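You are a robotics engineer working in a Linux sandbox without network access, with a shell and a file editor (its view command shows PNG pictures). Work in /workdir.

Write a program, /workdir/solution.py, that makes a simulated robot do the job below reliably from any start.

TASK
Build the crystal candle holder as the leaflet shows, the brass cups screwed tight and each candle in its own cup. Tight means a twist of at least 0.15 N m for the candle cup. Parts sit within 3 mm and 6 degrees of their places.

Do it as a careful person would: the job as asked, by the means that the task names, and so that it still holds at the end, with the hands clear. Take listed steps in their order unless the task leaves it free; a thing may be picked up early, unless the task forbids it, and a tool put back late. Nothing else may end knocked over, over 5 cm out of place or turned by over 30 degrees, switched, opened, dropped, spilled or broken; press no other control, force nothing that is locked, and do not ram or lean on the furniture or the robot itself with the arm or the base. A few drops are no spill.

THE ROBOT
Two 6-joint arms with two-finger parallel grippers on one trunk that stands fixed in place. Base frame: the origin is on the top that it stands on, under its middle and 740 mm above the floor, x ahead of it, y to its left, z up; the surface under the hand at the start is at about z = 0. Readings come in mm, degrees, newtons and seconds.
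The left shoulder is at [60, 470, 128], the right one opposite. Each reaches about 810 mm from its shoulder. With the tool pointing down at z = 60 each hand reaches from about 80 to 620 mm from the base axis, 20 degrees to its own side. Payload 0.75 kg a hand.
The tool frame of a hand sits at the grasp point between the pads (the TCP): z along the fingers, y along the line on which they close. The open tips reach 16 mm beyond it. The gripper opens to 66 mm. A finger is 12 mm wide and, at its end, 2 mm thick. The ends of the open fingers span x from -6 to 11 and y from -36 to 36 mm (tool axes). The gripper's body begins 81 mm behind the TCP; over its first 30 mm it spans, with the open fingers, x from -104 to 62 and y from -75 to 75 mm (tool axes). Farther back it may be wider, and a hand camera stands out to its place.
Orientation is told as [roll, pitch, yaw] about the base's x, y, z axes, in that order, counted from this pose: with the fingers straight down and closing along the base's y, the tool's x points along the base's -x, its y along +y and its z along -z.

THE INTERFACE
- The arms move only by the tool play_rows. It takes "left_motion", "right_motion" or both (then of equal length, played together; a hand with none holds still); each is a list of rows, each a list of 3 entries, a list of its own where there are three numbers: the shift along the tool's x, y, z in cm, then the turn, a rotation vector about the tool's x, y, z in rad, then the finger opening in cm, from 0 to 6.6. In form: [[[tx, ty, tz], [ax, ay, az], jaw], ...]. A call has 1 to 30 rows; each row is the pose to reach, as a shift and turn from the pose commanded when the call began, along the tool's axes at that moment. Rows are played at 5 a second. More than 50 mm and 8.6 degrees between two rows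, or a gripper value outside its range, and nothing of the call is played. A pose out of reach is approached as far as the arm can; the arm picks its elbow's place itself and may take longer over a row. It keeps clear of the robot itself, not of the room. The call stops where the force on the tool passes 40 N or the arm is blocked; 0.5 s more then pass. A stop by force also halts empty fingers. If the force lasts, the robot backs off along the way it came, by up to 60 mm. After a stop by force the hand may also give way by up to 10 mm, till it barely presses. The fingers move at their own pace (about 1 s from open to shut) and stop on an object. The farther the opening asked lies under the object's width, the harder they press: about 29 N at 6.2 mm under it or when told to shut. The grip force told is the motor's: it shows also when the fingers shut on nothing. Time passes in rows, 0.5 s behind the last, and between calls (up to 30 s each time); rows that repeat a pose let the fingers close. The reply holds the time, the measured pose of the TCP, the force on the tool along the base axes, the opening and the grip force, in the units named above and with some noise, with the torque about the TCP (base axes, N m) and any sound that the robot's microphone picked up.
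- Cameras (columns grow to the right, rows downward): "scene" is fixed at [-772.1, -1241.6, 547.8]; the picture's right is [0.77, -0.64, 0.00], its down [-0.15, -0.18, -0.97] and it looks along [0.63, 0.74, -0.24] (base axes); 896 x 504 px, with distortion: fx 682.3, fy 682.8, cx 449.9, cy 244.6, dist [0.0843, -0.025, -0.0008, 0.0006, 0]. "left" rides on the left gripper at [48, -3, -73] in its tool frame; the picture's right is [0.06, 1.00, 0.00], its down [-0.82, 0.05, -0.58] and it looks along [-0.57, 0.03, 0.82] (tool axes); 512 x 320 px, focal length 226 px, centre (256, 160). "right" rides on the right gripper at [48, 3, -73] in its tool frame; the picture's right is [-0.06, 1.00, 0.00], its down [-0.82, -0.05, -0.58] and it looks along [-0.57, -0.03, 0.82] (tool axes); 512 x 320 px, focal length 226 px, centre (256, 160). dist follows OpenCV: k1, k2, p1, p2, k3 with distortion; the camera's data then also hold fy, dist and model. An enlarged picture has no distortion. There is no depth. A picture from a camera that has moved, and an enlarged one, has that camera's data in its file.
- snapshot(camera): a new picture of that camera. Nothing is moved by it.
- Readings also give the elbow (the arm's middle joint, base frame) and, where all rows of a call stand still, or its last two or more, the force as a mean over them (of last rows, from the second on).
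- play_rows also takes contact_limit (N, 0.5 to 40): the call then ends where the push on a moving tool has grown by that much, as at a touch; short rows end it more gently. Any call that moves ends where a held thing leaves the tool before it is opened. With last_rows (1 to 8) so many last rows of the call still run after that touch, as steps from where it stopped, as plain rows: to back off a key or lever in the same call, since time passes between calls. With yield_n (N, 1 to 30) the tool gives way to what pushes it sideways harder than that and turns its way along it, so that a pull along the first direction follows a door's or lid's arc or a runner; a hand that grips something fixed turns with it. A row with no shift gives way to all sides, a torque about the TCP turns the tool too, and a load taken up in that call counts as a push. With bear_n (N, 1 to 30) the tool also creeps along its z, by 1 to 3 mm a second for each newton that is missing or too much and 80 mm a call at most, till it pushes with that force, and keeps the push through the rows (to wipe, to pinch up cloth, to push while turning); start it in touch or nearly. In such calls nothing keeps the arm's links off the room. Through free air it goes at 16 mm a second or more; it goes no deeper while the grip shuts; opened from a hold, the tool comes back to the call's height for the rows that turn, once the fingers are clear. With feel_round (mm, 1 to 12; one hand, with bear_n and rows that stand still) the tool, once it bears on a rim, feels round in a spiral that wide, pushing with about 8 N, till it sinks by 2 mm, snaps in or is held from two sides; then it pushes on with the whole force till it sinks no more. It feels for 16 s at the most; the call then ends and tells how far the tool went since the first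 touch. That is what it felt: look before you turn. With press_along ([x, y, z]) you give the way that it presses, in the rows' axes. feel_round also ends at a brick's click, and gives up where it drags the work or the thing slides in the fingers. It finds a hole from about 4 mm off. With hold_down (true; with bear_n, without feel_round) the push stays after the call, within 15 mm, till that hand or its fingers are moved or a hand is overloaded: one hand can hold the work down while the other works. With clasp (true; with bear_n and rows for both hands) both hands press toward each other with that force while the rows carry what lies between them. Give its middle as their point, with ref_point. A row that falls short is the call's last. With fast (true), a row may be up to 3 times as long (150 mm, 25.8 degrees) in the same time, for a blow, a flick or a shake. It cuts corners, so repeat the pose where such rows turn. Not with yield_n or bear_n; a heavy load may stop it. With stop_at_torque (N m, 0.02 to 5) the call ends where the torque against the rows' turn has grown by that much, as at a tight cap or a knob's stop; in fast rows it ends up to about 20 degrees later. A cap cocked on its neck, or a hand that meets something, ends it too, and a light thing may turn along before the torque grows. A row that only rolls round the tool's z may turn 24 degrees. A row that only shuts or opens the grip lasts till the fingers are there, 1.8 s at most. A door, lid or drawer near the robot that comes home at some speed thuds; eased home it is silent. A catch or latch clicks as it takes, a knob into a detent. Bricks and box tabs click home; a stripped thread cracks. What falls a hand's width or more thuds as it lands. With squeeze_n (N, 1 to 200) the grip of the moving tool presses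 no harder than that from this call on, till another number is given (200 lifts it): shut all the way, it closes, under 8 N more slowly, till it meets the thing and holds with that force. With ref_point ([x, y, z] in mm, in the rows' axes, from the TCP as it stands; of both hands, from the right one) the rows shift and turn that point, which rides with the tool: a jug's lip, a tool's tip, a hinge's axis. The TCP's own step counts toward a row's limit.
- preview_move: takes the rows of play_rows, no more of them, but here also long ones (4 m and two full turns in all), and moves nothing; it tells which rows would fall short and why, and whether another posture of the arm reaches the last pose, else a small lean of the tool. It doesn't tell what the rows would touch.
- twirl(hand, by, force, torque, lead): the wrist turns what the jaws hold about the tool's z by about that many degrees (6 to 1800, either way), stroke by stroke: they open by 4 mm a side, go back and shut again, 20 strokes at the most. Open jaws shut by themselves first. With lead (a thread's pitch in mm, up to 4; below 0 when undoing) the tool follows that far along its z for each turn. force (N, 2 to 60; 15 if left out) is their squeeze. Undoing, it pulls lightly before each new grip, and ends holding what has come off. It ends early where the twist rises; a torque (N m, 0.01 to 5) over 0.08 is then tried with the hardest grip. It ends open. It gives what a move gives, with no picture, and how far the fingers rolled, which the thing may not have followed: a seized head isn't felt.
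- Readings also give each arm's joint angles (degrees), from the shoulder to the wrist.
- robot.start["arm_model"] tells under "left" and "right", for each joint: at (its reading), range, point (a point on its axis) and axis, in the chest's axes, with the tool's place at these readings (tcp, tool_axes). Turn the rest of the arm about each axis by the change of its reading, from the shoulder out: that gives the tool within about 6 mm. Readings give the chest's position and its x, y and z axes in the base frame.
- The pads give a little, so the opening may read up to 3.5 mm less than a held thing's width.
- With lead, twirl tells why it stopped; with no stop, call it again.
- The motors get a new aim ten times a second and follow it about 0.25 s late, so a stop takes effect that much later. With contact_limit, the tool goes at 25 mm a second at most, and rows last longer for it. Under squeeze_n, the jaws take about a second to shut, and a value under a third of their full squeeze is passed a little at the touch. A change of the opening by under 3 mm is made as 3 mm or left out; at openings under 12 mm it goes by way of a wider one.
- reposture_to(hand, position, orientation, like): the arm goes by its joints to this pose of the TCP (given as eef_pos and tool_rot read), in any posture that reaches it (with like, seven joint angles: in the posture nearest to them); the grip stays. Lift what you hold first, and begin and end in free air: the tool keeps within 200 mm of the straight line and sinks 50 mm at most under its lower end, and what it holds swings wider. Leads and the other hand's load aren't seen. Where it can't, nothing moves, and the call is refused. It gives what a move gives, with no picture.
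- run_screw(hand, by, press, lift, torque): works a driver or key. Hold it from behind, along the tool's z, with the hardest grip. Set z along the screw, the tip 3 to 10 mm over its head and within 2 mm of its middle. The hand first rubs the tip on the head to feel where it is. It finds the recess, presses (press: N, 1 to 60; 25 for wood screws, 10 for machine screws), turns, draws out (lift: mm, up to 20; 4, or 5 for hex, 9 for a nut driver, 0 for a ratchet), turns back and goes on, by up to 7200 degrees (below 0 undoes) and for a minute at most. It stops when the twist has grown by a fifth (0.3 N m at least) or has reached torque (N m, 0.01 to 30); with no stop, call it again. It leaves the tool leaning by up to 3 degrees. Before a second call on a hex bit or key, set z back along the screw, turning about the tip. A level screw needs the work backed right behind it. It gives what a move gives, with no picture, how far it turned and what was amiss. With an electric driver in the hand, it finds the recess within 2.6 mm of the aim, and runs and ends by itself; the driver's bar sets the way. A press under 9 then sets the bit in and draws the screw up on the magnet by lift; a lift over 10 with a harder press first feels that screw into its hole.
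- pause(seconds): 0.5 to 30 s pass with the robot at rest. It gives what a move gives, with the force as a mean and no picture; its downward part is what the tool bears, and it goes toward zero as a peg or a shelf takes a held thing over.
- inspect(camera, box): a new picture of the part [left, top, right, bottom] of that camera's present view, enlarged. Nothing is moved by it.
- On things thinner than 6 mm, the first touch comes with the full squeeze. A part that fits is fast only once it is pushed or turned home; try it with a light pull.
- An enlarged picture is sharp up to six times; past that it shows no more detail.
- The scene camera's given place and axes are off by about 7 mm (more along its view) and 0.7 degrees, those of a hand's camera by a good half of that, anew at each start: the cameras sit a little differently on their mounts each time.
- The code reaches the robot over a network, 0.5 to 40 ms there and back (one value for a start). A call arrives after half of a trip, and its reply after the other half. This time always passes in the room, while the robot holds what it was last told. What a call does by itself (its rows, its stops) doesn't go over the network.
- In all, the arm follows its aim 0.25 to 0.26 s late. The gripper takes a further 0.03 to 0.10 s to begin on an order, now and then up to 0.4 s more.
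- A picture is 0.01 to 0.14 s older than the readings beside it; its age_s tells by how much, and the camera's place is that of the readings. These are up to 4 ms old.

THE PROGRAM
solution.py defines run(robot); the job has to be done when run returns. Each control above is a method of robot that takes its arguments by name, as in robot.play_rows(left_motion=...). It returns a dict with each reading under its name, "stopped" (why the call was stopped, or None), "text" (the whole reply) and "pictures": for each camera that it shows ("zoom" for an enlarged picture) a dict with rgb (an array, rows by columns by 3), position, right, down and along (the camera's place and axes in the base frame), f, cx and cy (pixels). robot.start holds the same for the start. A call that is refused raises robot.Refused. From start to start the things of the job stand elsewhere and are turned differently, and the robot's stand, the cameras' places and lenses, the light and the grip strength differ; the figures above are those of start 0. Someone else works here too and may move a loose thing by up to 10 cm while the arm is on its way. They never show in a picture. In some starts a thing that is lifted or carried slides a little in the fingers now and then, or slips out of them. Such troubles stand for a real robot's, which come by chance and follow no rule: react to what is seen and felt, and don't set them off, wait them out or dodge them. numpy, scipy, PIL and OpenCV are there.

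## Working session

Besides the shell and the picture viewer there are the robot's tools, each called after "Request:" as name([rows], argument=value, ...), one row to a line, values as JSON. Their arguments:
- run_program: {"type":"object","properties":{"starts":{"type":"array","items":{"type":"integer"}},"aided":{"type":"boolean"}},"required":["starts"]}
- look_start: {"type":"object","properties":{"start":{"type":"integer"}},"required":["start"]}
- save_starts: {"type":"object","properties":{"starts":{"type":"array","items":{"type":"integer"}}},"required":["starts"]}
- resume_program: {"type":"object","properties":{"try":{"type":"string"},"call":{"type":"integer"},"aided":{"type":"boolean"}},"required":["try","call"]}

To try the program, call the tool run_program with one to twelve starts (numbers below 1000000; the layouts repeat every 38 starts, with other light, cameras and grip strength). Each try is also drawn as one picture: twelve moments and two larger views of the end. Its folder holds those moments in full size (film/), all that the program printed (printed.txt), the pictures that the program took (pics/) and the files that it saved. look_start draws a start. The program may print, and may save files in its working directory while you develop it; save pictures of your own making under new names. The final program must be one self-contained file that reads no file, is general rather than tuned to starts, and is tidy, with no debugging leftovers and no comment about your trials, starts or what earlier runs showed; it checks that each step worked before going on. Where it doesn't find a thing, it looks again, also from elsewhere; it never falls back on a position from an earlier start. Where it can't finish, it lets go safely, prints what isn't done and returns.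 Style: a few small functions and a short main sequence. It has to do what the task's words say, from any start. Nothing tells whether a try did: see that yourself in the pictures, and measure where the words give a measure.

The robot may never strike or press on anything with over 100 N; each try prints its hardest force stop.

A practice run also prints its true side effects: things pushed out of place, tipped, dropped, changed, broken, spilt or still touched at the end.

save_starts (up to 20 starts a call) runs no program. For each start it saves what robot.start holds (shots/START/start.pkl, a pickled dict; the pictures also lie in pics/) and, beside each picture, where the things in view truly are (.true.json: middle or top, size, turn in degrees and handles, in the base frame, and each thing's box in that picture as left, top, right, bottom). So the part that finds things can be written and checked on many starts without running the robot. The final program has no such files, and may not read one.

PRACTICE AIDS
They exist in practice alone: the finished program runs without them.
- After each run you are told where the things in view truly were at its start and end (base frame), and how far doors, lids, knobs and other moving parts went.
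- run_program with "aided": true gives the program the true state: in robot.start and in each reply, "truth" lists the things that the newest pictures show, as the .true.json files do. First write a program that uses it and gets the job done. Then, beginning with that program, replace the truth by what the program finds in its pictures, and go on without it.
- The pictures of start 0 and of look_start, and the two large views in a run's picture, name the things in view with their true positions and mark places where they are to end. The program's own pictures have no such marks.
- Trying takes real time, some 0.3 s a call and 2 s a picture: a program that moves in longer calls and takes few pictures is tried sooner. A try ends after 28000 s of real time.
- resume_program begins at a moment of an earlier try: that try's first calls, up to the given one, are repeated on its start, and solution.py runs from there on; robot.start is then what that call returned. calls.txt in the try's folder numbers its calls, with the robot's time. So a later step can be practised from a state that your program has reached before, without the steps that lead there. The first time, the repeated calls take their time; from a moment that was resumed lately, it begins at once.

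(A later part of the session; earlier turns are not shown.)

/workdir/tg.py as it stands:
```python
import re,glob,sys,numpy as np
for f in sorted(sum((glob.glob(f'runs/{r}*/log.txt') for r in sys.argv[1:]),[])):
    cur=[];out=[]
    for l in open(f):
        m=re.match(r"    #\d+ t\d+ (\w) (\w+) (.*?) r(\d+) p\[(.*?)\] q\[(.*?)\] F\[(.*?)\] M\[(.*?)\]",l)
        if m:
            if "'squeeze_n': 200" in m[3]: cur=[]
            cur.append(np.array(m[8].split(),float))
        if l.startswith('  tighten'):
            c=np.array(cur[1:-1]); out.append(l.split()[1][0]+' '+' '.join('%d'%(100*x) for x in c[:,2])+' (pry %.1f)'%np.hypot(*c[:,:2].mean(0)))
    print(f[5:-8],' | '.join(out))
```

Request:
run_program(starts=[242,247,250,252,259,269])

```text
start 242: the program ran to its end; ended at 1770 s after 1594 calls; force stops 0; side effects: none; picture: runs/044_start242/film.png
truly, at the start (base frame, mm): crystal ball middle [244.0, 452.0, 19.0], turned -58.0 degrees; crystal ball middle [585.0, 320.0, 19.0], turned 123.0 degrees; drip dish middle [238.0, -177.0, 16.0], turned 166.0 degrees; green candle middle [270.0, -7.0, 59.0], turned -90.0 degrees; crystal ball middle [412.0, 496.0, 19.0], turned -97.0 degrees; spool spacer middle [240.0, 199.0, 16.0], turned -6.0 degrees; crystal ball middle [381.0, 310.0, 28.0], turned -17.0 degrees; spool spacer middle [551.0, 426.0, 7.0], turned 70.0 degrees; crystal ball middle [250.0, 141.0, 28.0], turned 153.0 degrees; drip dish middle [373.0, -171.0, 16.0], turned -78.0 degrees; cream candle middle [270.0, -52.0, 59.0], turned -90.0 degrees; crystal ball middle [446.0, 289.0, 28.0], turned 92.0 degrees; drip dish middle [450.0, -130.0, 16.0], turned -90.0 degrees; pink candle middle [270.0, 38.0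, 59.0], turned -90.0 degrees; candle cup middle [402.0, -269.0, 15.0], turned -178.0 degrees; candle cup middle [112.0, -2.0, 17.0], turned 119.0 degrees
truly, at the end (base frame, mm): crystal ball middle [400.0, -25.0, 62.0], turned 42.0 degrees; spool spacer middle [399.0, 75.0, 88.0], turned 66.0 degrees; crystal ball middle [399.0, 175.0, 62.0], turned 138.0 degrees; drip dish middle [399.0, 75.0, 192.0], turned -135.0 degrees; green candle middle [400.0, 175.0, 201.0], turned 10.0 degrees; crystal ball middle [400.0, 75.0, 166.0], turned -113.0 degrees; spool spacer middle [400.0, 175.0, 88.0], turned -11.0 degrees; crystal ball middle [400.0, 76.0, 62.0], turned 18.0 degrees; spool spacer middle [399.0, 75.0, 140.0], turned 54.0 degrees; crystal ball middle [400.0, 175.0, 114.0], turned 139.0 degrees; drip dish middle [399.0, -25.0, 88.0], turned 33.0 degrees; cream candle middle [400.0, 75.0, 253.0], turned -105.0 degrees; crystal ball middle [399.0, 75.0, 114.0], turned -124.0 degrees; drip dish middle [401.0, 175.0, 140.0], turned -73.0 degrees; pink candle middle [400.0, -25.0, 149.0], turned -90.0 degrees; candle cup middle [400.0, 75.0, 210.0], turned -51.0 degrees
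the spool sits badly in the hand
a cup is not where it was seen

start 247: the program ran to its end; ended at 1522 s after 1210 calls; force stops 0; side effects: none; picture: runs/044_start247/film.png
truly, at the start (base frame, mm): crystal ball middle [396.0, 335.0, 19.0], turned -166.0 degrees; spool spacer middle [166.0, 112.0, 16.0], turned 167.0 degrees; crystal ball middle [2.0, 192.0, 19.0], turned -35.0 degrees; drip dish middle [130.0, -180.0, 16.0], turned -90.0 degrees; green candle middle [120.0, -57.0, 59.0], turned -90.0 degrees; crystal ball middle [380.0, 403.0, 19.0], turned -92.0 degrees; spool spacer middle [241.0, 205.0, 16.0], turned 8.0 degrees; crystal ball middle [198.0, 409.0, 19.0], turned -7.0 degrees; spool spacer middle [127.0, 60.0, 16.0], turned -45.0 degrees; crystal ball middle [-27.0, 278.0, 19.0], turned -150.0 degrees; drip dish middle [291.0, -287.0, 16.0], turned 29.0 degrees; cream candle middle [120.0, -102.0, 59.0], turned -90.0 degrees; crystal ball middle [228.0, 286.0, 28.0], turned 11.0 degrees; drip dish middle [-36.0, -94.0, 7.0], turned -23.0 degrees; pink candle middle [120.0, -12.0, 59.0], turned -90.0 degrees; candle cup middle [174.0, -16.0, 26.0], turned 177.0 degrees
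truly, at the end (base frame, mm): crystal ball middle [251.0, -76.0, 62.0], turned -46.0 degrees; spool spacer middle [251.0, 24.0, 88.0], turned -168.0 degrees; crystal ball middle [252.0, 125.0, 114.0], turned -50.0 degrees; drip dish middle [252.0, 126.0, 140.0], turned -125.0 degrees; green candle middle [251.0, 125.0, 201.0], turned 15.0 degrees; crystal ball middle [252.0, 125.0, 62.0], turned 13.0 degrees; spool spacer middle [251.0, 25.0, 140.0], turned 107.0 degrees; crystal ball middle [251.0, 25.0, 166.0], turned -173.0 degrees; spool spacer middle [252.0, 124.0, 88.0], turned 85.0 degrees; crystal ball middle [251.0, 25.0, 114.0], turned -155.0 degrees; drip dish middle [251.0, 25.0, 192.0], turned 13.0 degrees; cream candle middle [251.0, 25.0, 253.0], turned 25.0 degrees; crystal ball middle [251.0, 25.0, 62.0], turned -143.0 degrees; drip dish middle [251.0, -74.0, 88.0], turned 77.0 degrees; pink candle middle [251.0, -75.0, 149.0], turned -165.0 degrees; candle cup middle [251.0, 25.0, 210.0], turned 116.0 degrees
the candle is not in its place

start 250: the program ran to its end; ended at 1384 s after 1125 calls; force stops 0; side effects: none; picture: runs/044_start250/film.png
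truly, at the start (base frame, mm): crystal ball middle [109.0, 260.0, 19.0], turned 20.0 degrees; spool spacer middle [281.0, 106.0, 16.0], turned 56.0 degrees; crystal ball middle [129.0, 77.0, 19.0], turned 41.0 degrees; drip dish middle [302.0, -231.0, 16.0], turned -94.0 degrees; green candle middle [270.0, -7.0, 59.0], turned -90.0 degrees; crystal ball middle [153.0, 243.0, 19.0], turned 134.0 degrees; spool spacer middle [287.0, 313.0, 16.0], turned -107.0 degrees; crystal ball middle [303.0, 225.0, 28.0], turned 158.0 degrees; spool spacer middle [212.0, 343.0, 7.0], turned -59.0 degrees; crystal ball middle [368.0, 408.0, 21.0], turned -131.0 degrees; drip dish middle [572.0, -208.0, 7.0], turned -88.0 degrees; cream candle middle [270.0, -52.0, 59.0], turned -90.0 degrees; crystal ball middle [463.0, 278.0, 28.0], turned 0.0 degrees; drip dish middle [450.0, -130.0, 16.0], turned -90.0 degrees; pink candle middle [270.0, 38.0, 59.0], turned -90.0 degrees; candle cup middle [335.0, -149.0, 26.0], turned -87.0 degrees
truly, at the end (base frame, mm): crystal ball middle [401.0, 75.0, 166.0], turned -26.0 degrees; spool spacer middle [402.0, 175.0, 88.0], turned -159.0 degrees; crystal ball middle [401.0, -25.0, 62.0], turned 11.0 degrees; drip dish middle [401.0, 76.0, 192.0], turned -95.0 degrees; green candle middle [401.0, 175.0, 201.0], turned 10.0 degrees; crystal ball middle [401.0, 75.0, 114.0], turned -61.0 degrees; spool spacer middle [401.0, 75.0, 88.0], turned 174.0 degrees; crystal ball middle [401.0, 76.0, 62.0], turned 87.0 degrees; spool spacer middle [402.0, 75.0, 140.0], turned -104.0 degrees; crystal ball middle [401.0, 176.0, 114.0], turned 122.0 degrees; drip dish middle [402.0, 175.0, 140.0], turned 122.0 degrees; cream candle middle [401.0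, 76.0, 253.0], turned -105.0 degrees; crystal ball middle [402.0, 175.0, 62.0], turned 45.0 degrees; drip dish middle [400.0, -25.0, 88.0], turned 45.0 degrees; pink candle middle [401.0, -25.0, 149.0], turned -90.0 degrees; candle cup middle [401.0, -25.0, 106.0], turned -18.0 degrees

start 252: the program ran to its end; ended at 2102 s after 2147 calls; force stops 0; side effects: none; picture: runs/044_start252/film.png
truly, at the start (base frame, mm): crystal ball middle [107.0, 135.0, 19.0], turned -51.0 degrees; spool spacer middle [279.0, 265.0, 16.0], turned -106.0 degrees; crystal ball middle [261.0, 442.0, 19.0], turned -32.0 degrees; drip dish middle [406.0, -133.0, 16.0], turned 53.0 degrees; green candle middle [220.0, -7.0, 59.0], turned -90.0 degrees; crystal ball middle [204.0, 101.0, 28.0], turned -83.0 degrees; crystal ball middle [244.0, 173.0, 28.0], turned 126.0 degrees; spool spacer middle [489.0, 407.0, 7.0], turned 15.0 degrees; crystal ball middle [421.0, 347.0, 28.0], turned -91.0 degrees; drip dish middle [555.0, -241.0, 7.0], turned -129.0 degrees; cream candle middle [220.0, -52.0, 59.0], turned -90.0 degrees; crystal ball middle [237.0, 332.0, 28.0], turned 51.0 degrees; drip dish middle [174.0, -239.0, 14.0], turned 133.0 degrees; pink candle middle [220.0, 38.0, 59.0], turned -90.0 degrees; candle cup middle [74.0, -84.0, 17.0], turned 53.0 degrees; candle cup middle [389.0, -231.0, 26.0], turned -171.0 degrees
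truly, at the end (base frame, mm): crystal ball middle [353.0, 74.0, 166.0], turned -67.0 degrees; spool spacer middle [353.0, 174.0, 88.0], turned 89.0 degrees; crystal ball middle [352.0, 174.0, 62.0], turned 63.0 degrees; drip dish middle [352.0, 75.0, 192.0], turned 53.0 degrees; green candle middle [353.0, 174.0, 201.0], turned 10.0 degrees; crystal ball middle [352.0, -27.0, 62.0], turned -29.0 degrees; spool spacer middle [352.0, 73.0, 88.0], turned 167.0 degrees; crystal ball middle [353.0, 74.0, 62.0], turned 126.0 degrees; spool spacer middle [353.0, 74.0, 140.0], turned 79.0 degrees; crystal ball middle [352.0, 174.0, 114.0], turned -107.0 degrees; drip dish middle [353.0, 173.0, 140.0], turned 148.0 degrees; cream candle middle [352.0, 74.0, 253.0], turned -119.0 degrees; crystal ball middle [352.0, 73.0, 114.0], turned -44.0 degrees; drip dish middle [352.0, -26.0, 88.0], turned 69.0 degrees; pink candle middle [352.0, -26.0, 149.0], turned -75.0 degrees; candle cup middle [352.0, 174.0, 158.0], turned -177.0 degrees
a dish is not where it was seen
a dish is not where it was seen
a dish is not where it was seen
a dish is not where it was seen
no dish is within reach

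start 259: the program ran to its end; ended at 1570 s after 1299 calls; force stops 0; side effects: none; picture: runs/044_start259/film.png
truly, at the start (base frame, mm): crystal ball middle [207.0, 320.0, 28.0], turned -59.0 degrees; spool spacer middle [224.0, 123.0, 16.0], turned -166.0 degrees; crystal ball middle [234.0, 456.0, 19.0], turned -143.0 degrees; drip dish middle [186.0, -122.0, 16.0], turned -4.0 degrees; green candle middle [170.0, -7.0, 59.0], turned -90.0 degrees; crystal ball middle [72.0, 213.0, 19.0], turned -22.0 degrees; spool spacer middle [117.0, 311.0, 12.0], turned 130.0 degrees; crystal ball middle [502.0, 409.0, 19.0], turned -73.0 degrees; spool spacer middle [210.0, 187.0, 16.0], turned 36.0 degrees; crystal ball middle [-24.0, 323.0, 19.0], turned 40.0 degrees; drip dish middle [467.0, -241.0, 7.0], turned 117.0 degrees; cream candle middle [170.0, -52.0, 59.0], turned -90.0 degrees; crystal ball middle [456.0, 330.0, 19.0], turned -119.0 degrees; drip dish middle [345.0, -113.0, 16.0], turned -2.0 degrees; pink candle middle [170.0, 38.0, 59.0], turned -90.0 degrees; candle cup middle [147.0, -209.0, 26.0], turned 52.0 degrees
truly, at the end (base frame, mm): crystal ball middle [300.0, -25.0, 62.0], turned -74.0 degrees; crystal ball middle [300.0, 175.0, 114.0], turned 66.0 degrees; drip dish middle [300.0, 175.0, 140.0], turned -176.0 degrees; green candle middle [300.0, 175.0, 201.0], turned 10.0 degrees; crystal ball middle [300.0, 75.0, 114.0], turned -47.0 degrees; crystal ball middle [299.0, 75.0, 62.0], turned 172.0 degrees; crystal ball middle [300.0, 75.0, 166.0], turned -81.0 degrees; drip dish middle [299.0, -25.0, 88.0], turned -32.0 degrees; cream candle middle [300.0, 75.0, 253.0], turned -105.0 degrees; crystal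 ball middle [300.0, 175.0, 62.0], turned -55.0 degrees; drip dish middle [300.0, 75.0, 192.0], turned -90.0 degrees; pink candle middle [300.0, -25.0, 149.0], turned -35.0 degrees; candle cup middle [300.0, 175.0, 158.0], turned 99.0 degrees; candle cup middle [300.0, -25.0, 106.0], turned -90.0 degrees; candle cup middle [300.0, 75.0, 210.0], turned -101.0 degrees
a cup is not where it was seen

start 269: the program ran to its end; ended at 928 s after 667 calls; force stops 0; side effects: none; picture: runs/044_start269/film.png
truly, at the start (base frame, mm): crystal ball middle [121.0, 138.0, 28.0], turned 132.0 degrees; crystal ball middle [290.0, 280.0, 28.0], turned 91.0 degrees; drip dish middle [182.0, -206.0, 16.0], turned 130.0 degrees; green candle middle [120.0, -57.0, 59.0], turned -90.0 degrees; crystal ball middle [125.0, 332.0, 28.0], turned -23.0 degrees; spool spacer middle [129.0, 52.0, 16.0], turned 171.0 degrees; crystal ball middle [-65.0, 207.0, 19.0], turned -147.0 degrees; spool spacer middle [360.0, 267.0, 12.0], turned -86.0 degrees; crystal ball middle [197.0, 392.0, 19.0], turned 106.0 degrees; drip dish middle [67.0, -275.0, 12.0], turned -80.0 degrees; cream candle middle [120.0, -102.0, 59.0], turned -90.0 degrees; crystal ball middle [377.0, 401.0, 19.0], turned -30.0 degrees; drip dish middle [377.0, -264.0, 7.0], turned 159.0 degrees; pink candle middle [120.0, -12.0, 59.0], turned -90.0 degrees; candle cup middle [5.0, -123.0, 17.0], turned 169.0 degrees; candle cup middle [143.0, -317.0, 15.0], turned -4.0 degrees
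truly, at the end (base frame, mm): crystal ball middle [250.0, 26.0, 62.0], turned 117.0 degrees; spool spacer middle [250.0, 27.0, 88.0], turned -43.0 degrees; crystal ball middle [250.0, -73.0, 62.0], turned 46.0 degrees; drip dish middle [250.0, 126.0, 140.0], turned 50.0 degrees; green candle middle [120.0, -57.0, 59.0], turned -90.0 degrees; crystal ball middle [250.0, 26.0, 166.0], turned -109.0 degrees; spool spacer middle [250.0, 126.0, 88.0], turned -64.0 degrees; crystal ball middle [250.0, 27.0, 114.0], turned -12.0 degrees; spool spacer middle [250.0, 26.0, 140.0], turned 14.0 degrees; crystal ball middle [250.0, 125.0, 114.0], turned 136.0 degrees; drip dish middle [251.0, 26.0, 192.0], turned -157.0 degrees; cream candle middle [120.0, -102.0, 59.0], turned -90.0 degrees; crystal ball middle [250.0, 126.0, 62.0], turned 80.0 degrees; drip dish middle [251.0, -74.0, 88.0], turned -177.0 degrees; pink candle middle [120.0, -12.0, 59.0], turned -90.0 degrees; candle cup middle [7.0, -123.0, 17.0], turned 170.0 degrees
the right arm has no free way
the right arm has no free way
the right arm has no free way
the right arm has no free way
the hands could not be cleared
Not done: cup on the medium rod, cup on the tall rod, candle on the short rod, candle on the medium rod, candle on the tall rod
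```

```bash
cd /workdir; python tg.py 044; grep -n -v "^    #\|^          err" runs/044_start269/log.txt | tail -50 | cut -c1-220; tail -40 runs/044_start269/log.txt | cut -c1-200
```

```text
044_start242 T 16 9 12 24 25 27 31 30 34 (pry 0.0) | T 27 25 12 17 16 14 27 28 28 30 33 36 (pry 0.0) | T 21 19 16 15 17 21 25 26 32 30 36 (pry 0.1)
044_start247 T 27 31 35 (pry 0.2) | T 25 25 26 8 17 20 21 30 30 33 37 (pry 0.0) | T 18 19 12 20 18 28 28 31 33 34 (pry 0.0)
044_start250 T 25 24 26 28 28 32 36 (pry 0.1) | T 20 22 23 22 12 17 16 26 28 30 39 (pry 0.1) | T 23 24 25 28 28 30 34 (pry 0.1)
044_start252 T 30 32 37 (pry 0.1) | F 2 6 7 6 6 7 10 3 5 5 9 8 7 11 (pry 0.0) | T 18 23 24 28 34 (pry 0.0) | F 9 8 5 9 4 6 4 4 8 3 9 5 5 5 (pry 0.1) | T 21 28 23 27 33 32 35 (pry 0.2)
044_start259 T 24 25 27 26 28 13 19 20 30 33 38 (pry 0.1) | T 10 16 18 18 21 21 23 25 26 28 28 34 (pry 0.1) | T 22 21 25 25 28 28 31 37 (pry 0.1)
044_start269 T 21 22 28 34 (pry 0.1)
508:  seat spool [252.3  28.2 139.8] ax [-0.  0.  1.] s 0.47 off [0.13 0.8  0.29]
509:STEP ball tall call 421 real 815
514:    preview left hand would fall short: row 20, 21, 22, 23 (row 20: the arm would meet the robot's body; short by 5.0 mm and 0.0 degrees; another posture of the arm reaches the last pose)
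515:  plan 0.98 left ball [126.8 334.2  28. ] ax [0. 0. 1.] s 0.31 slant 15 -> [252.1  27.4 165.5]
518:  locate ball [127.1 334.8  27.6] ax [0. 0. 1.] s 0.34 moved [ 0.26  0.63 -0.42]
521:  locate ball [127.1 335.   27.3] ax [0. 0. 1.] s 0.37 moved [ 0.03  0.16 -0.26]
535:  in hand ball [0.2 0.3 6.4] ax [-0.3  -0.   -0.96] s 0.32 moved [ 0.82  0.26 -0.42] [ 0.07  2.61 -0.03] world ball [252.7  24.9 234.2] ax [ 0.05 -0.02  1.  ] s 0.32
553:  seat ball [252.8  27.9 165.5] ax [-0.02 -0.04  1.  ] s 0.33 off [ 0.62  0.48 -0.03]
554:STEP dish tall call 450 real 854
561:  plan 0.99 right dish [  69.1 -272.5   13.2] ax [-0.53  0.    0.85] s 0.38 slant 15 -> [252.1  27.4 191.5]
564:  locate dish [  68.8 -272.7   11.3] ax [-0.52 -0.    0.85] s 0.61 moved [-0.28 -0.18 -1.83]
567:  locate dish [  68.9 -272.9   10.7] ax [-0.52  0.    0.85] s 0.55 moved [ 0.06 -0.2  -0.58]
575:  in hand dish [ 3.4  0.3 12.6] ax [-0.27  0.01 -0.96] s 0.50 moved [ 0.35  0.28 -1.12] [ 0.62  0.46 -0.17] world dish [253.9  24.9 228.1] ax [-0.02 -0.    1.  ] s 0.50
601:  seat dish [252.9  27.4 192.9] ax [-0.  0.  1.] s 0.49 off [ 0.73 -0.07  1.36]
602:STEP dish medium call 481 real 904
607:  plan 0.39 right dish [ 183.9 -203.3   16.1] ax [0. 0. 1.] s 0.42 slant 30 -> [252.1 127.4 139.5]
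610:  locate dish [ 184.  -202.8   15.9] ax [0. 0. 1.] s 0.70 moved [ 0.13  0.51 -0.22]
613:  locate dish [ 184.  -203.    15.7] ax [0. 0. 1.] s 0.68 moved [-0.06 -0.16 -0.16]
623:  in hand dish [-2.5  0.2 13.2] ax [ 0.5   0.01 -0.87] s 0.57 moved [ 0.57  0.18 -0.03] [0.27 0.24 0.16] world dish [252.5 128.8 174.8] ax [ 0.   -0.01  1.  ] s 0.57
659:  seat dish [251.9 127.1 140.1] ax [-0.    0.01  1.  ] s 0.64 off [-0.18 -0.3   0.57]
660:STEP dish short call 516 real 956
665:  plan 0.81 right dish [ 378.5 -261.8    7. ] ax [0. 0. 1.] s 0.46 slant 25 -> [252.2 -72.6  87.5]
669:  locate dish [ 379.  -262.4    5.9] ax [0. 0. 1.] s 0.57 moved [ 0.52 -0.65 -1.15]
672:  locate dish [ 378.9 -262.3    5.9] ax [0. 0. 1.] s 0.44 moved [-0.11  0.12  0.02]
682:  in hand dish [ 3.3  0.2 13.2] ax [-0.43 -0.   -0.9 ] s 0.51 moved [-1.4   0.19 -1.02] [-0.07  0.13  0.03] world dish [251.8 -72.4 121.8] ax [-0. -0.  1.] s 0.51
700:  seat dish [252.8 -72.4  88.3] ax [-0. -0.  1.] s 0.50 off [0.58 0.2  0.77]
701:STEP cup short call 543 real 990
706:  plan 1.00 right cup [ 286.9 -231.4   25.8] ax [0. 0. 1.] s 0.46 slant 8 -> [252.2 -72.6 109. ]
709:  locate cup [ 286.3 -230.9   25.5] ax [0. 0. 1.] s 0.47 moved [-0.59  0.42 -0.33]
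712:  locate cup [ 286.6 -231.1   25.5] ax [0. 0. 1.] s 0.46 moved [ 0.33 -0.21  0.04]
720:  in hand cup [ 0.3  0.2 12.2] ax [-0.13 -0.01 -0.99] s 0.48 moved [-0.46  0.17 -0.41] [-0.09 -0.32  0.01] world cup [252.2 -72.3 134.2] ax [ 0.   -0.01  1.  ] s 0.48
738:  seat cup [252.  -72.6 109.3] ax [ 0.   -0.01  1.  ] s 0.46 off [-0.15 -0.06  0.32]
739:  screw [('left', np.float64(0.11), np.float64(25.0), array([-70.,  49.,  32.,  -2.,  95., -30.])), ('right', np.float64(1.92), np.float64(110.0), array([ 65.,  19.,  85.,  -4.,  78., -85.]))]
742:  seat cup [252.2 -73.  108.7] ax [-0. -0.  1.] s 0.48 off [ 0.04 -0.44  3.18]
813:  tighten True
819:  seat cup [252.3 -71.5 105.6] ax [0. 0. 1.] s 0.47 off [0.15 1.02 0.07]
820:STEP cup medium call 629 real 1279
825:  plan 0.65 right cup [   7.3 -120.3   16.9] ax [0. 0. 1.] s 0.44 slant 45 -> [252.1 127.4 161. ]
829:  locate cup [   6.9 -119.8   15.8] ax [0. 0. 1.] s 0.53 moved [-0.37  0.46 -1.06]
832:  locate cup [   7.2 -119.9   15.7] ax [0. 0. 1.] s 0.43 moved [ 0.26 -0.03 -0.08]
838:  !! put: the right arm has no free way
839:RECOVER
846:  in hand cup [ 3.7  0.2 11.8] ax [-0.7  -0.   -0.72] s 0.48 moved [-1.34  0.19 -0.05] [-0.07 -0.96  0.07] world cup [  10.5 -122.3   64.9] ax [-0.02 -0.    1.  ] s 0.48
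847:  !! put: the right arm has no free way
854:  in hand cup [ 3.7  0.2 11.6] ax [-0.7  -0.   -0.72] s 0.47 moved [ 0.02  0.01 -0.16] [-0.08 -0.15  0.08] world cup [  10.1 -121.3   82.6] ax [-0.02 -0.    1.  ] s 0.47
855:  !! put: the right arm has no free way
862:  in hand cup [ 2.9  0.2 14. ] ax [-0.74  0.01 -0.67] s 0.46 moved [-0.86 -0.04  2.38] [ 0.71  3.64 -0.7 ] world cup [  12.9 -121.9   97.5] ax [0.04 0.02 1.  ] s 0.46
863:  !! put: the right arm has no free way
864:  !! recover: the hands could not be cleared
865:  !! assemble: the hands could not be cleared
          err [-0.6  0.3  0.9] trim [ 0.02  0.18  0.44 -0.16 -0.44  0.11]
    #641 t857 r play_rows {'squeeze_n': 200} r1 p[   2.3 -120.3   27.6] q[121.  24. 110. -46.  76. 135.] F[-1.7  0.3  4.1] M[-0.09  0.01 -0.05] w28.6 
    #642 t859 r play_rows  r5 p[   4.4 -122.9   59.9] q[121.  20. 110. -45.  80. 132.] F[ 0.1  0.5 -4.3] M[0.08 0.03 0.03] w28.6 
          err [ 2.2 -2.6 -2.8] trim [-0.01  0.13 -0.12  0.09 -0.19 -0.15]
  !! put: the right arm has no free way
RECOVER
    #643 t867 l pause {'seconds': 0.5} r0 p[347.  474.6 319.4] q[  0. -16.  89.   0. 101.   0.] F[-0.1  0.3 -0.7] M[-0.01 -0.01  0.05] w58.8 
    #644 t868 l reposture_to  r0 p[346.3 474.6 319.4] q[  0. -16.  89.   0. 101.   0.] F[-1.4  0.6 -1.6] M[-0.03 -0.04  0.02] w58.8 
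    #645 t869 r pause {'seconds': 0.5} r0 p[   3.9 -121.4   61.7] q[121.  20. 110. -45.  80. 132.] F[-0.6  0.3 -2.6] M[0.06 0.02 0.01] w28.6 
    #646 t870 r reposture_to  r0 p[   3.7 -121.6   61.6] q[121.  20. 110. -45.  80. 132.] F[-0.2  0.8 -1.4] M[0.02 0.02 0.  ] w28.6 
    #647 t871 r play_rows  r3 p[   4.8 -123.    75.8] q[121.  18. 109. -45.  82. 130.] F[ 0.1 -0.9 -3.4] M[0.06 0.06 0.03] w28.6 
          err [ 1.  -1.4 -0.8] trim [-0.    0.03 -0.23  0.06  0.05 -0.07]
  in hand cup [ 3.7  0.2 11.8] ax [-0.7  -0.   -0.72] s 0.48 moved [-1.34  0.19 -0.05] [-0.07 -0.96  0.07] world cup [  10.5 -122.3   64.9] ax [-0.02 -0.    1.  ] s 0.48
  !! put: the right arm has no free way
    #649 t880 l pause {'seconds': 0.5} r0 p[346.9 474.7 319.7] q[  0. -16.  89.   0. 101.   0.] F[1.  0.6 0.7] M[-0.01  0.03 -0.03] w58.8 
    #650 t881 l reposture_to  r0 p[346.9 474.7 319.7] q[  0. -16.  89.   0. 101.   0.] F[1.5 0.7 0. ] M[-0.03  0.08 -0.04] w58.8 
    #651 t882 r pause {'seconds': 0.5} r0 p[   4.1 -122.1   78.2] q[121.  18. 109. -45.  82. 130.] F[-0.4  0.5 -2. ] M[ 0.03 -0.01  0.03] w28.6 
    #652 t883 r reposture_to  r0 p[   3.8 -121.9   77.9] q[121.  18. 109. -45.  82. 130.] F[ 0.   0.8 -1.2] M[0.05 0.02 0.02] w28.6 
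    #653 t884 r play_rows  r3 p[   4.5 -122.    93.5] q[121.  16. 108. -45.  84. 128.] F[-0.2  0.7 -3.5] M[0.1  0.05 0.05] w28.6 
          err [ 0.7 -0.1  0.6] trim [ 0.02  0.03 -0.01  0.07 -0.08  0.21]
  in hand cup [ 3.7  0.2 11.6] ax [-0.7  -0.   -0.72] s 0.47 moved [ 0.02  0.01 -0.16] [-0.08 -0.15  0.08] world cup [  10.1 -121.3   82.6] ax [-0.02 -0.    1.  ] s 0.47
  !! put: the right arm has no free way
    #655 t895 l pause {'seconds': 0.5} r0 p[346.8 474.6 320. ] q[  0. -16.  89.   0. 101.   0.] F[ 0.5 -0.6 -0.5] M[-0.01 -0.01  0.02] w58.8 
    #656 t896 l reposture_to  r0 p[346.8 474.6 320. ] q[  0. -16.  89.   0. 101.   0.] F[-0.1  0.6 -1.3] M[ 0.01 -0.05 -0.03] w58.8 
    #657 t897 r pause {'seconds': 0.5} r0 p[   3.8 -121.5   95.1] q[121.  16. 108. -45.  84. 128.] F[-0.9  1.7 -2.8] M[0.06 0.03 0.  ] w28.6 
    #658 t898 r reposture_to  r0 p[   3.7 -121.4   95.1] q[121.  16. 108. -45.  84. 128.] F[ 0.5  0.2 -1.2] M[ 0.01 -0.02 -0.03] w28.6 
    #659 t899 r play_rows  r3 p[   5.  -122.8  109.4] q[121.  14. 107. -45.  85. 126.] F[ 0.2  0.1 -3.8] M[0.08 0.   0.05] w28.6 
          err [ 1.3 -1.5 -0.7] trim [ 0.02  0.07 -0.26  0.06  0.04 -0.01]
  in hand cup [ 2.9  0.2 14. ] ax [-0.74  0.01 -0.67] s 0.46 moved [-0.86 -0.04  2.38] [ 0.71  3.64 -0.7 ] world cup [  12.9 -121.9   97.5] ax [0.04 0.02 1.  ] s 0.46
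  !! put: the right arm has no free way
  !! recover: the hands could not be cleared
  !! assemble: the hands could not be cleared
    #661 t915 r play_rows {'contact_limit': 10} r14 p[   3.8 -120.9   27.5] q[122.  24. 111. -47.  76. 136.] F[-1.8  1.5  1.8] M[ 0.09 -0.08 -0.02] w28.6 ["stopped in row 14 (right hand): the force on
    #662 t916 r pause {'seconds': 0.5} r0 p[   3.8 -120.9   27.5] q[122.  24. 111. -47.  76. 136.] F[-1.4  1.   1.4] M[ 0.05 -0.03 -0.04] w28.6 
    #663 t916 r reposture_to  r0 p[   3.8 -121.    27.5] q[122.  24. 111. -47.  76. 136.] F[ 0.4  1.3 -1.2] M[0.07 0.04 0.05] w28.6 
    #664 t918 r play_rows  r1 p[   3.6 -121.1   27.5] q[122.  24. 111. -47.  76. 136.] F[ 0.2  0.3 -1.5] M[0.1  0.01 0.04] w58.5 
    #665 t919 r play_rows  r6 p[ -26.4 -124.1   58.2] q[126.  23. 106. -44.  83. 134.] F[ 0.7 -0.4 -1.5] M[0.03 0.05 0.06] w58.5 
          err [ 2.1  0.2 -0.7] trim [ 0.11 -0.1  -0.06  0.16 -0.04 -0.01]
    #667 t928 r play_rows  r21 p[ 349.7 -465.1  317.2] q[  0. -15.  90.  -0. 100.   0.] F[2.  0.  1.1] M[-0.02 -0.07 -0.05] w58.5 
          err [ 0.  -1.1  4.3] trim [ 0.    0.26  0.22  0.19  0.11 -0.03]
```

View /workdir/runs/044_start269/film.png

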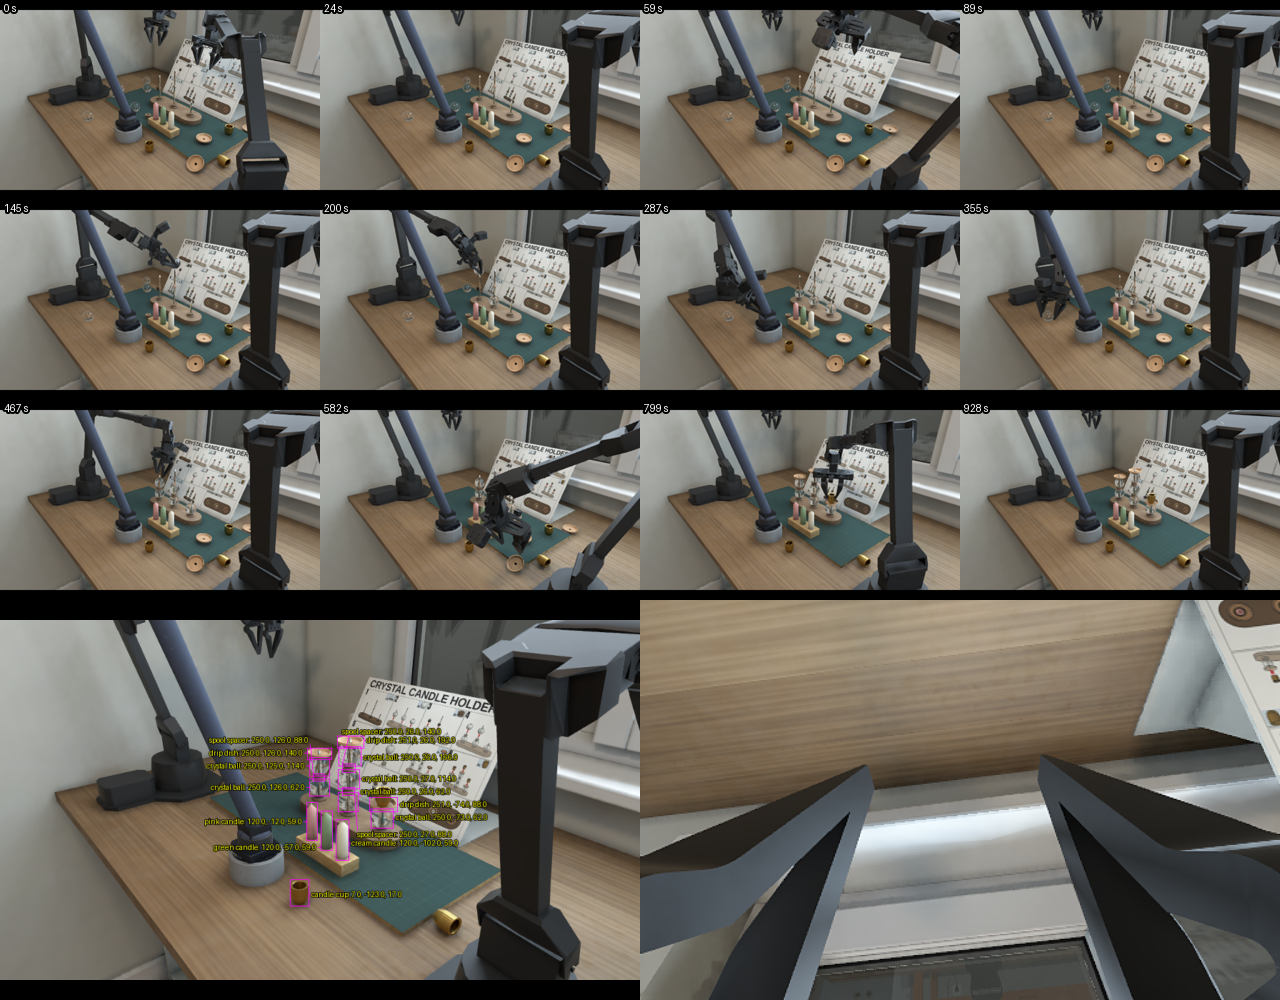

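```bash
cd /workdir; cat src/e_room.py; cat src/g_bench.py; cat dev.py; ls runs/044_start269/states
```

```text
# ---------------------------------------------------------------- keeping clear of things

def block(centre, half, radius=0.0, R=np.eye(3)):
    """A box, widened in its own plan by a radius: with no half sizes in x and y, a cylinder."""
    return np.r_[centre, half, radius, R.ravel()]


def box(low, high):
    return block(np.add(low, high) / 2, np.subtract(high, low) / 2)


def envelope(part):
    shape = part.shape
    middle = part.centre + part.axis * (shape.top + shape.bottom) / 2
    return block(middle, [0, 0, (shape.top - shape.bottom) / 2], shape.radius, swing(UP, part.axis))


def distances(points, blocks):
    """How far each point lies outside the nearest block."""
    nearest = np.full(points.shape[:-1], np.inf)
    for b in blocks:
        x, y, z = np.moveaxis(np.abs((points - b[:3]) @ b[7:].reshape(3, 3)) - b[3:6], -1, 0)
        flat = np.hypot(np.maximum(x, 0), np.maximum(y, 0)) + np.minimum(np.maximum(x, y), 0) - b[6]
        outside = np.hypot(np.maximum(flat, 0), np.maximum(z, 0)) + np.minimum(np.maximum(flat, z), 0)
        nearest = np.minimum(nearest, outside)
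    return nearest


def hand_spheres(jaw, held=None):
    """Spheres (x, y, z, radius in the tool's axes) that cover the hand and what it holds."""
    finger = [(-5, 10, 1.5, 15, 1.2), (-5, 8, 4, 6, 4), (-7.5, 8, 7.5, -5, 6), (-10, 11, 11, -16, 8),
              (-13, 15, 14, -28, 10), (-14, 18, 17, -42, 12), (-10, 12, 17, -58, 13), (-10, 12, 17, -74, 13)]
    spheres = [(x, side * (jaw / 2 + y), z, r) for *xs, y, z, r in finger for x in xs for side in (-1, 1)]
    spheres += [(x, y, -85, 13) for x in (-11, 11) for y in np.linspace(-63, 63, 9)]
    spheres += [(x, side * y, -101, 12) for x, y in ((30, 45), (50, 25)) for side in (-1, 1)]
    spheres += [(0, 0, z, 32) for z in (-115, -150, -190)] + [(52, 0, -84, 15), (32, 0, -87, 7)]
    spheres += [(x, y, z, 18) for x, z in ((-100, -108), (-80, -120)) for y in (-10, 10)]
    spheres += [(-55, 0, -130, 18), (-30, 0, -95, 10)]
    if held:
        u, v = across(held.axis)
        ring = [0 * u] + [held.shape.radius * (np.cos(a) * u + np.sin(a) * v) for a in np.arange(8) * np.pi / 4]
        levels = np.linspace(held.shape.bottom, held.shape.top, 3)
        spheres += [(*(held.centre + z * held.axis + out), 0) for z in levels for out in ring]
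    return np.array(spheres, float)


def clearances(arm, way, spheres, blocks):
    """For each of these joint readings, the room left round the fingertips and round the rest of the arm."""
    centres = []
    for q in way:
        tool, joints, _ = chain(arm.side, q + arm.error[:6])
        centres.append(np.r_[apply(tool, spheres[:, :3]), np.linspace(joints[2], joints[3], 8)])
    room = distances(apply(arm.base(), centres), blocks) - np.r_[spheres[:, 3], 50, np.full(7, 32)]
    return room[:, :8].min(1), room[:, 8:].min(1)


def joint_room(q):
    """How far, in degrees, the joints are from the ends of their ranges."""
    return np.degrees(np.minimum(q - LOWEST, HIGHEST - q).min(axis=-1))


def spaced(corners):
    """Joint readings close to each other along straight pieces."""
    reach = np.array([550, 600, 450, 220, 220, 120])
    pieces = [np.linspace(a, b, int(norm((b - a) * reach) / 15) + 2) for a, b in itertools.pairwise(corners)]
    return np.concatenate(pieces)


def routes(arm, goal, spheres, blocks, margin=22.0):
    """Clear ways to the goal (joint readings), each given by its corners: first the plain ones."""
    start, random = arm.joints(), np.random.default_rng(0)
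    ends = np.minimum(*clearances(arm, [start, goal], spheres, blocks)) - 2
    if ends[1] < -3:
        return

    def raised(q, lift, scatter):
        T = shifted(arm.pose_at(q), lift * UP)
        wrist = apply(T, -HAND * UP) - SHOULDER[arm.side]
        T = shifted(T, -unit(wrist) * np.clip(norm(wrist) - 0.97 * (UPPER + FORE), 0, lift))
        return arm.joints(T) + random.normal(size=6) * scatter

    plain = sorted(itertools.product((0, 50, 110, 180, 260), repeat=2), key=sum)
    tries = [(*lifts, 0, widening) for widening in (0.15, 0.03) for lifts in plain]
    tries += [(*random.uniform(0, 260, 2), rad(scatter), 0.05) for scatter in np.linspace(3, 25, 300)]
    for first, last, scatter, widening in tries:
        corners = np.clip([raised(start, first, scatter), raised(goal, last, scatter)], LOWEST + 0.05, HIGHEST - 0.02)
        way = spaced([start, *corners, goal])
        gone = np.r_[0, np.cumsum(norm(np.diff([forward(arm.side, q)[:3, 3] for q in way], axis=0), axis=1))]
        needed = np.minimum(margin, np.minimum(ends[0] + widening * gone, ends[1] + widening * (gone[-1] - gone)))
        if np.all(np.minimum(*clearances(arm, way, spheres, blocks)) > needed):
            yield [start, *corners, goal]


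# ---------------------------------------------------------------- what is where

STEPS = [(BALL, "tall"), (BALL, "medium"), (BALL, "short"), (SPOOL, "tall"), (SPOOL, "medium"), (BALL, "tall"),
         (BALL, "medium"), (SPOOL, "tall"), (BALL, "tall"), (DISH, "tall"), (DISH, "medium"), (DISH, "short"),
         (CUP, "short"), (CUP, "medium"), (CUP, "tall"), (CANDLE, "short"), (CANDLE, "medium"), (CANDLE, "tall")]
STOCK = {BALL: 6, SPOOL: 3, DISH: 3, CUP: 3, CANDLE: 3}
COLOURS = dict(medium="green", tall="cream", short="pink")  # from the least red to the reddest
THREAD = 3.5  # how far above its seat a cup rests before it is screwed


class Bench:
    """The things on the bench, as far as the pictures have shown them."""

    def __init__(self, pictures):
        self.mat = find_mat(pictures)
        self.rods = find_rods(pictures, self.mat)
        self.origin = self.rods["tall"].centre.copy()
        self.slots, self.leaflet = find_slots(pictures, self.mat), find_leaflet(pictures, self.origin)
        self.stacks = {name: [] for name in self.rods}
        self.seen, self.candles, self.empty, self.setbacks = [], {}, [], 0
        self.take_stock(pictures)

    def holder(self):
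        """The rods, their collars and all that has been put on them."""
        rods = list(self.rods.values())
        return rods + [Part(COLLAR, [*rod.centre[:2], COLLAR_TOP]) for rod in rods] + sum(self.stacks.values(), [])

    def remaining(self):
        """The steps that are still to be done."""
        return [(shape, rod) for n, (shape, rod) in enumerate(STEPS)
                if sum(earlier == rod for _, earlier in STEPS[:n]) >= len(self.stacks[rod])]

    def built(self):
        """The bench as it will be when only the candles are left to do."""
        later = copy.copy(self)
        later.stacks = {rod: list(stack) for rod, stack in self.stacks.items()}
        for shape, rod in self.remaining():
            if shape is not CANDLE:
                later.stacks[rod].append(later.seat(shape, rod))
        return later

    def follow_holder(self, pictures):
        """Find the holder again, which may have been pushed."""
        parts, pivot = self.holder(), self.rods["tall"].centre
        turns = [frame(pivot - R @ pivot, R) for R in map(turn, np.outer(rad(np.arange(-15, 16, 3)), UP))]
        finds = [search([part.moved(T) for part in parts], pictures, 40, 2.5) for T in turns]
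        for part, found in zip(parts, fit(max(finds, key=lambda found: found[0].score), pictures, SLIDING)):
            part.centre[:2] = found.centre[:2]

    def take_stock(self, pictures):
        """Find the parts that are still loose; candles get their names by the order of their colours."""
        vacant = distances(plan_points(22.0), self.furniture()) > 10
        self.seen = [part for part in find_loose(pictures, self.mat, vacant)
                     if distances(part.centre, self.furniture()) > part.shape.radius - 3]
        self.seen.sort(key=lambda part: -part.score * 0.6 ** sum(norm(part.centre - spot) < 20 for spot in self.empty))
        colours = [colour for rod, colour in COLOURS.items() if CANDLE not in (part.shape for part in self.stacks[rod])]
        candles = [candle for candle in (refit(slot, pictures, 2) for slot in self.slots) if candle.score > 0.18]
        if len(candles) < len(colours):
            candles += find_stray_candles(pictures, self.mat, vacant)
        candles = sorted(candles[:len(colours)], key=lambda candle: redness(candle, pictures))
        self.candles = dict(zip(colours if len(candles) == len(colours) else itertools.count(), candles))

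    def loose(self, shape):
        """The likeliest of the parts seen, as many as there are left of their kind."""
        used = sum(part.shape is shape for stack in self.stacks.values() for part in stack)
        return [part for part in self.seen if part.shape is shape][:STOCK[shape] - used]

    def lying_about(self):
        return [part for shape in STOCK for part in self.loose(shape)] + list(self.candles.values())

    def parts_for(self, shape, rod):
        if shape is CANDLE:
            return [candle for colour, candle in self.candles.items() if colour == COLOURS[rod]]
        return self.loose(shape)

    def base(self):
        medium, tall, short = (rod.centre * [1, 1, 0] for rod in self.rods.values())
        return block(tall, [0, 102, 29], 48, swing(Y, medium - short))

    def furniture(self):
        """The base, the rack, the leaflet, the window, the wall, the bench's edge, and the robot's mast and feet."""
        x, y, _ = self.origin
        blocks = [self.base(), block([*self.slots[1].centre[:2], 0], [23, 73, 38]),
                  block(apply(self.leaflet, [80, 0, 128]), [10, 216, 155], R=self.leaflet[:3, :3] @ turn(rad(30) * Y)),
                  block(apply(self.leaflet, [135, 0, 0]), [60, 214, 130], R=self.leaflet[:3, :3]),
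                  box([x + 310, -900, 0], [1500, 900, 900]), box([-900, y + 575, 0], [1500, 900, 900]),
                  box([-900, -900, 0], [x - 440, 900, 22]), block([-5, 0, 0], [0, 0, 600], 50)]
        for x, y, _ in SHOULDER.values():
            blocks += [block([x, y, 0], [0, 0, 28], 105), block([x, y, 0], [0, 0, 175], 58),
                       block([x - 110, y, 0], [70, 75, 90])]
        return blocks

    def ground(self):
        return [box([-900, -900, -100], [1500, 900, 0]), box([*self.mat[0], -100], [*self.mat[1], MAT_TOP])]

    def obstacles(self, arm, without=None):
        parts = self.lying_about() + self.holder()
        other_arm = block(-SHOULDER[arm.side] * Y, [600, 120, 600])
        return self.furniture() + self.ground() + [other_arm] + [envelope(p) for p in parts if p is not without]

    def seat(self, shape, rod, raised=0.0):
        """Where the next part on this rod belongs."""
        rise = {BALL: 38, SPOOL: 14, DISH: 8, CUP: 15}
        floor = COLLAR_TOP + sum(rise[part.shape] for part in self.stacks[rod])
        return Part(shape, [*self.rods[rod].centre[:2], floor - shape.bottom + raised])

    def rod_under(self, goal):
        return next((name for name, rod in self.rods.items() if norm(rod.centre[:2] - goal.centre[:2]) < 10), None)

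    def entry(self, goal):
        """How far above its goal a part meets the rod's tip or the cup's rim."""
        rod = self.rod_under(goal)
        if rod is None:
            return 0.0
        return self.rods[rod].centre[2] + 25.5 * (goal.shape is CANDLE) - goal.centre[2] - goal.shape.bottom

    def free_spots(self, shape, tilt=0):
        """The shape, standing or tilted, at places with room round them; first those that both arms reach."""
        places = PLAN[::5, ::5].reshape(-1, 2)
        places = places[np.all([level(self.mat, places + step) == level(self.mat, places) for step in (-35, 35)], 0)]
        things = self.furniture() + [envelope(part) for part in self.lying_about()]
        room = distances(np.c_[places, np.full(len(places), 20.0)], things) - max(shape.radius, shape.top)
        far = np.max([norm(places - shoulder[:2], axis=1) for shoulder in SHOULDER.values()], axis=0)
        spots = []
        for i in np.argsort(far - 3 * np.minimum(room, 60) + 2 * np.maximum(0, 160 - norm(places, axis=1))):
            if room[i] > 20 and places[i, 0] > 60 and all(norm(places[i] - spot) > 45 for spot in spots):
                spots.append(places[i])
        return [resting(shape, spot, level(self.mat, spot), rad(azimuth), rad(tilt))
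                for spot in spots for azimuth in (range(0, 360, 60) if tilt else [0])]

    def add(self, part, rod):
        """Note a part, meant for this rod, that has been put down on the bench."""
        if part.shape is CANDLE:
            self.candles[COLOURS[rod]] = part
        else:
            self.seen.insert(0, part)

    def replace(self, old, new):
        """Note that a part has turned up elsewhere, or (None) that it is no longer loose."""
        self.seen = [new if part is old else part for part in self.seen if new or part is not old]
        self.candles = {colour: new if candle is old else candle for colour, candle in self.candles.items()
                        if new or candle is not old}
import os;os.environ["OMP_NUM_THREADS"]=os.environ["OPENBLAS_NUM_THREADS"]="1"
import glob,pickle,time,sys,json
for _f in sorted(glob.glob('/workdir/src/*.py')): exec(compile(open(_f).read(),_f,'exec'))
from montage import montage
np.set_printoptions(precision=2,suppress=True,linewidth=200)
def load(name):
    def conv(o):
        if isinstance(o,dict) and 'PIC' in o:
            p=Picture.__new__(Picture); p.__dict__.update({k:(cv2.imdecode(v,-1) if k in('rgb','seamless') and v.ndim<3 and min(v.shape+(1,)*(v.ndim==1))==1 else v) for k,v in o['PIC'].items()}); p.__dict__.setdefault('seamless',np.ones(p.rgb.shape[:2],np.uint8)); return p
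        if isinstance(o,(list,tuple)): return [conv(x) for x in o]
        if isinstance(o,dict): return {k:conv(v) for k,v in o.items()}
        return o
    return conv(pickle.load(open(name,'rb')))
class FakeRobot: start={}
def fake(side,err=None):
    a=Arm(FakeRobot,side)
    if err is not None: a.error=err
    return a
def bgr(p): return p.rgb[...,::-1].copy()

def draw(p,parts,gamma=.7,fing=False):
    O=(255*(bgr(p)/255.)**gamma).astype(np.uint8)
    for part in parts:
        pts,_=part.contour(p.eye); ok=p.shows(pts)
        for (u,v),k in zip(p.project(pts),ok):
            if abs(u)<5000 and abs(v)<5000: cv2.circle(O,(int(u*16),int(v*16)),14,(0,0,255) if k else (255,0,0),-1,cv2.LINE_AA,4)
    if fing: cv2.drawContours(O,cv2.findContours(p.clear.astype(np.uint8),cv2.RETR_LIST,cv2.CHAIN_APPROX_NONE)[0],-1,(0,255,0))
    return O
def pp(p): return f'{p.shape.name} {p.centre} tilt {np.degrees(angle(p.axis,UP)):.1f} ax {p.axis} s {p.score:.2f}'
def survey_of(path):
    D=load(path); arms=[fake(s,D['err'][s].copy()) for s in('left','right')]
    pics=[p for s in('left','right') for p in D['V'][s]]
    return arms,pics
def truth_of(n):
    th={}
    for f in glob.glob(f'/workdir/shots/{n%38}/pics/*.true.json'):
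        for t in json.load(open(f))['things']: th[(t['name'],tuple(t['centre']))]=t
    return list(th.values())
def mosaic(pics,z=15):
    P=plan_points(z); best=np.zeros(P.shape[:2]); O=np.zeros(P.shape,np.uint8)
    for p in pics:
        w=p.shows(P)*unit(p.eye-P)[...,2]; m=w>best; best[m]=w[m]
        O[m]=cv2.remap(cv2.blur(bgr(p),(3,3)),p.project(P).astype(np.float32),None,1)[m]
    return O
def aligned(path):
    arms,pics=survey_of(path); align(arms,pics); return arms,pics
cv2.setNumThreads(1)
def crops(pics,c,r=35,size=200,parts=None,k=6):
    out=[]
    for p in sorted(pics,key=lambda p:-unit(p.eye-c)[2]):
        if p.shows(np.array([c]))[0] and len(out)<k:
            u,v=p.project(np.array(c,float)); h=p.f*r/norm(p.eye-c); s=size/2/h
            out.append(cv2.warpAffine(draw(p,parts or [],.9),np.array([[s,0,size/2-s*u],[0,s,size/2-s*v]]),(size,size),flags=cv2.INTER_CUBIC))
    return out+[np.zeros((size,size,3),np.uint8)]*(k-len(out))
def bench_of(n):
    D=pickle.load(open(f'/workdir/benches/{n}.pkl','rb')); S={s.name:s for s in STOCK}
    B=Bench.__new__(Bench); B.mat=D['mat']; B.rods={k:Part(RODS[k],*p[1:]) for k,p in D['rods'].items()}
    B.candles={k:Part(CANDLE,*p[1:]) for k,p in D['candles'].items()}; B.rack=np.mean([c.centre for c in B.candles.values()],0)
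    B.stacks={k:[] for k in B.rods}; B.seen=[Part(S[p[0]],*p[1:]) for p in D['seen']]
    return B,[fake(s,e) for s,e in zip(('left','right'),D['err'])]
_load=load
def load(name):
    S={s.name:s for s in STOCK}
    def conv(o):
        if isinstance(o,dict) and 'PART' in o: return Part(S[o['PART'][0]],*o['PART'][1:])
        if isinstance(o,list): return [conv(x) for x in o]
        if isinstance(o,dict): return {k:conv(v) for k,v in o.items()}
        return o
    return conv(_load(name))
def state_of(run,call):
    S={s.name:s for s in STOCK}
    def conv(o):
        if isinstance(o,dict) and 'PART' in o:
            n,c,ax,sc=o['PART']; return Part(S[n] if n in S else min(RODS.values(),key=lambda r:abs(COLLAR_TOP-r.bottom-c[2])),c,ax,sc)
        if isinstance(o,list): return [conv(x) for x in o]
        if isinstance(o,dict): return {k:conv(v) for k,v in o.items()}
        return o
    D=conv(pickle.load(open(f'/workdir/runs/{run}/states/{call}.pkl','rb')) if call else _load(run))
    B=Bench.__new__(Bench); B.__dict__.update(D['bench'])
    if not hasattr(B,'leaflet'): B.leaflet=frame(B.rods['tall'].centre*[1,1,0]+[122,8,0])
    if not call: return B,D['pics']
    arms=[fake(s) for s in SHOULDER]
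    for a,d in zip(arms,D['arms']): a.__dict__.update(d)
    return B,arms
156.pkl
184.pkl
212.pkl
247.pkl
274.pkl
300.pkl
328.pkl
372.pkl
421.pkl
450.pkl
481.pkl
516.pkl
543.pkl
629.pkl
```

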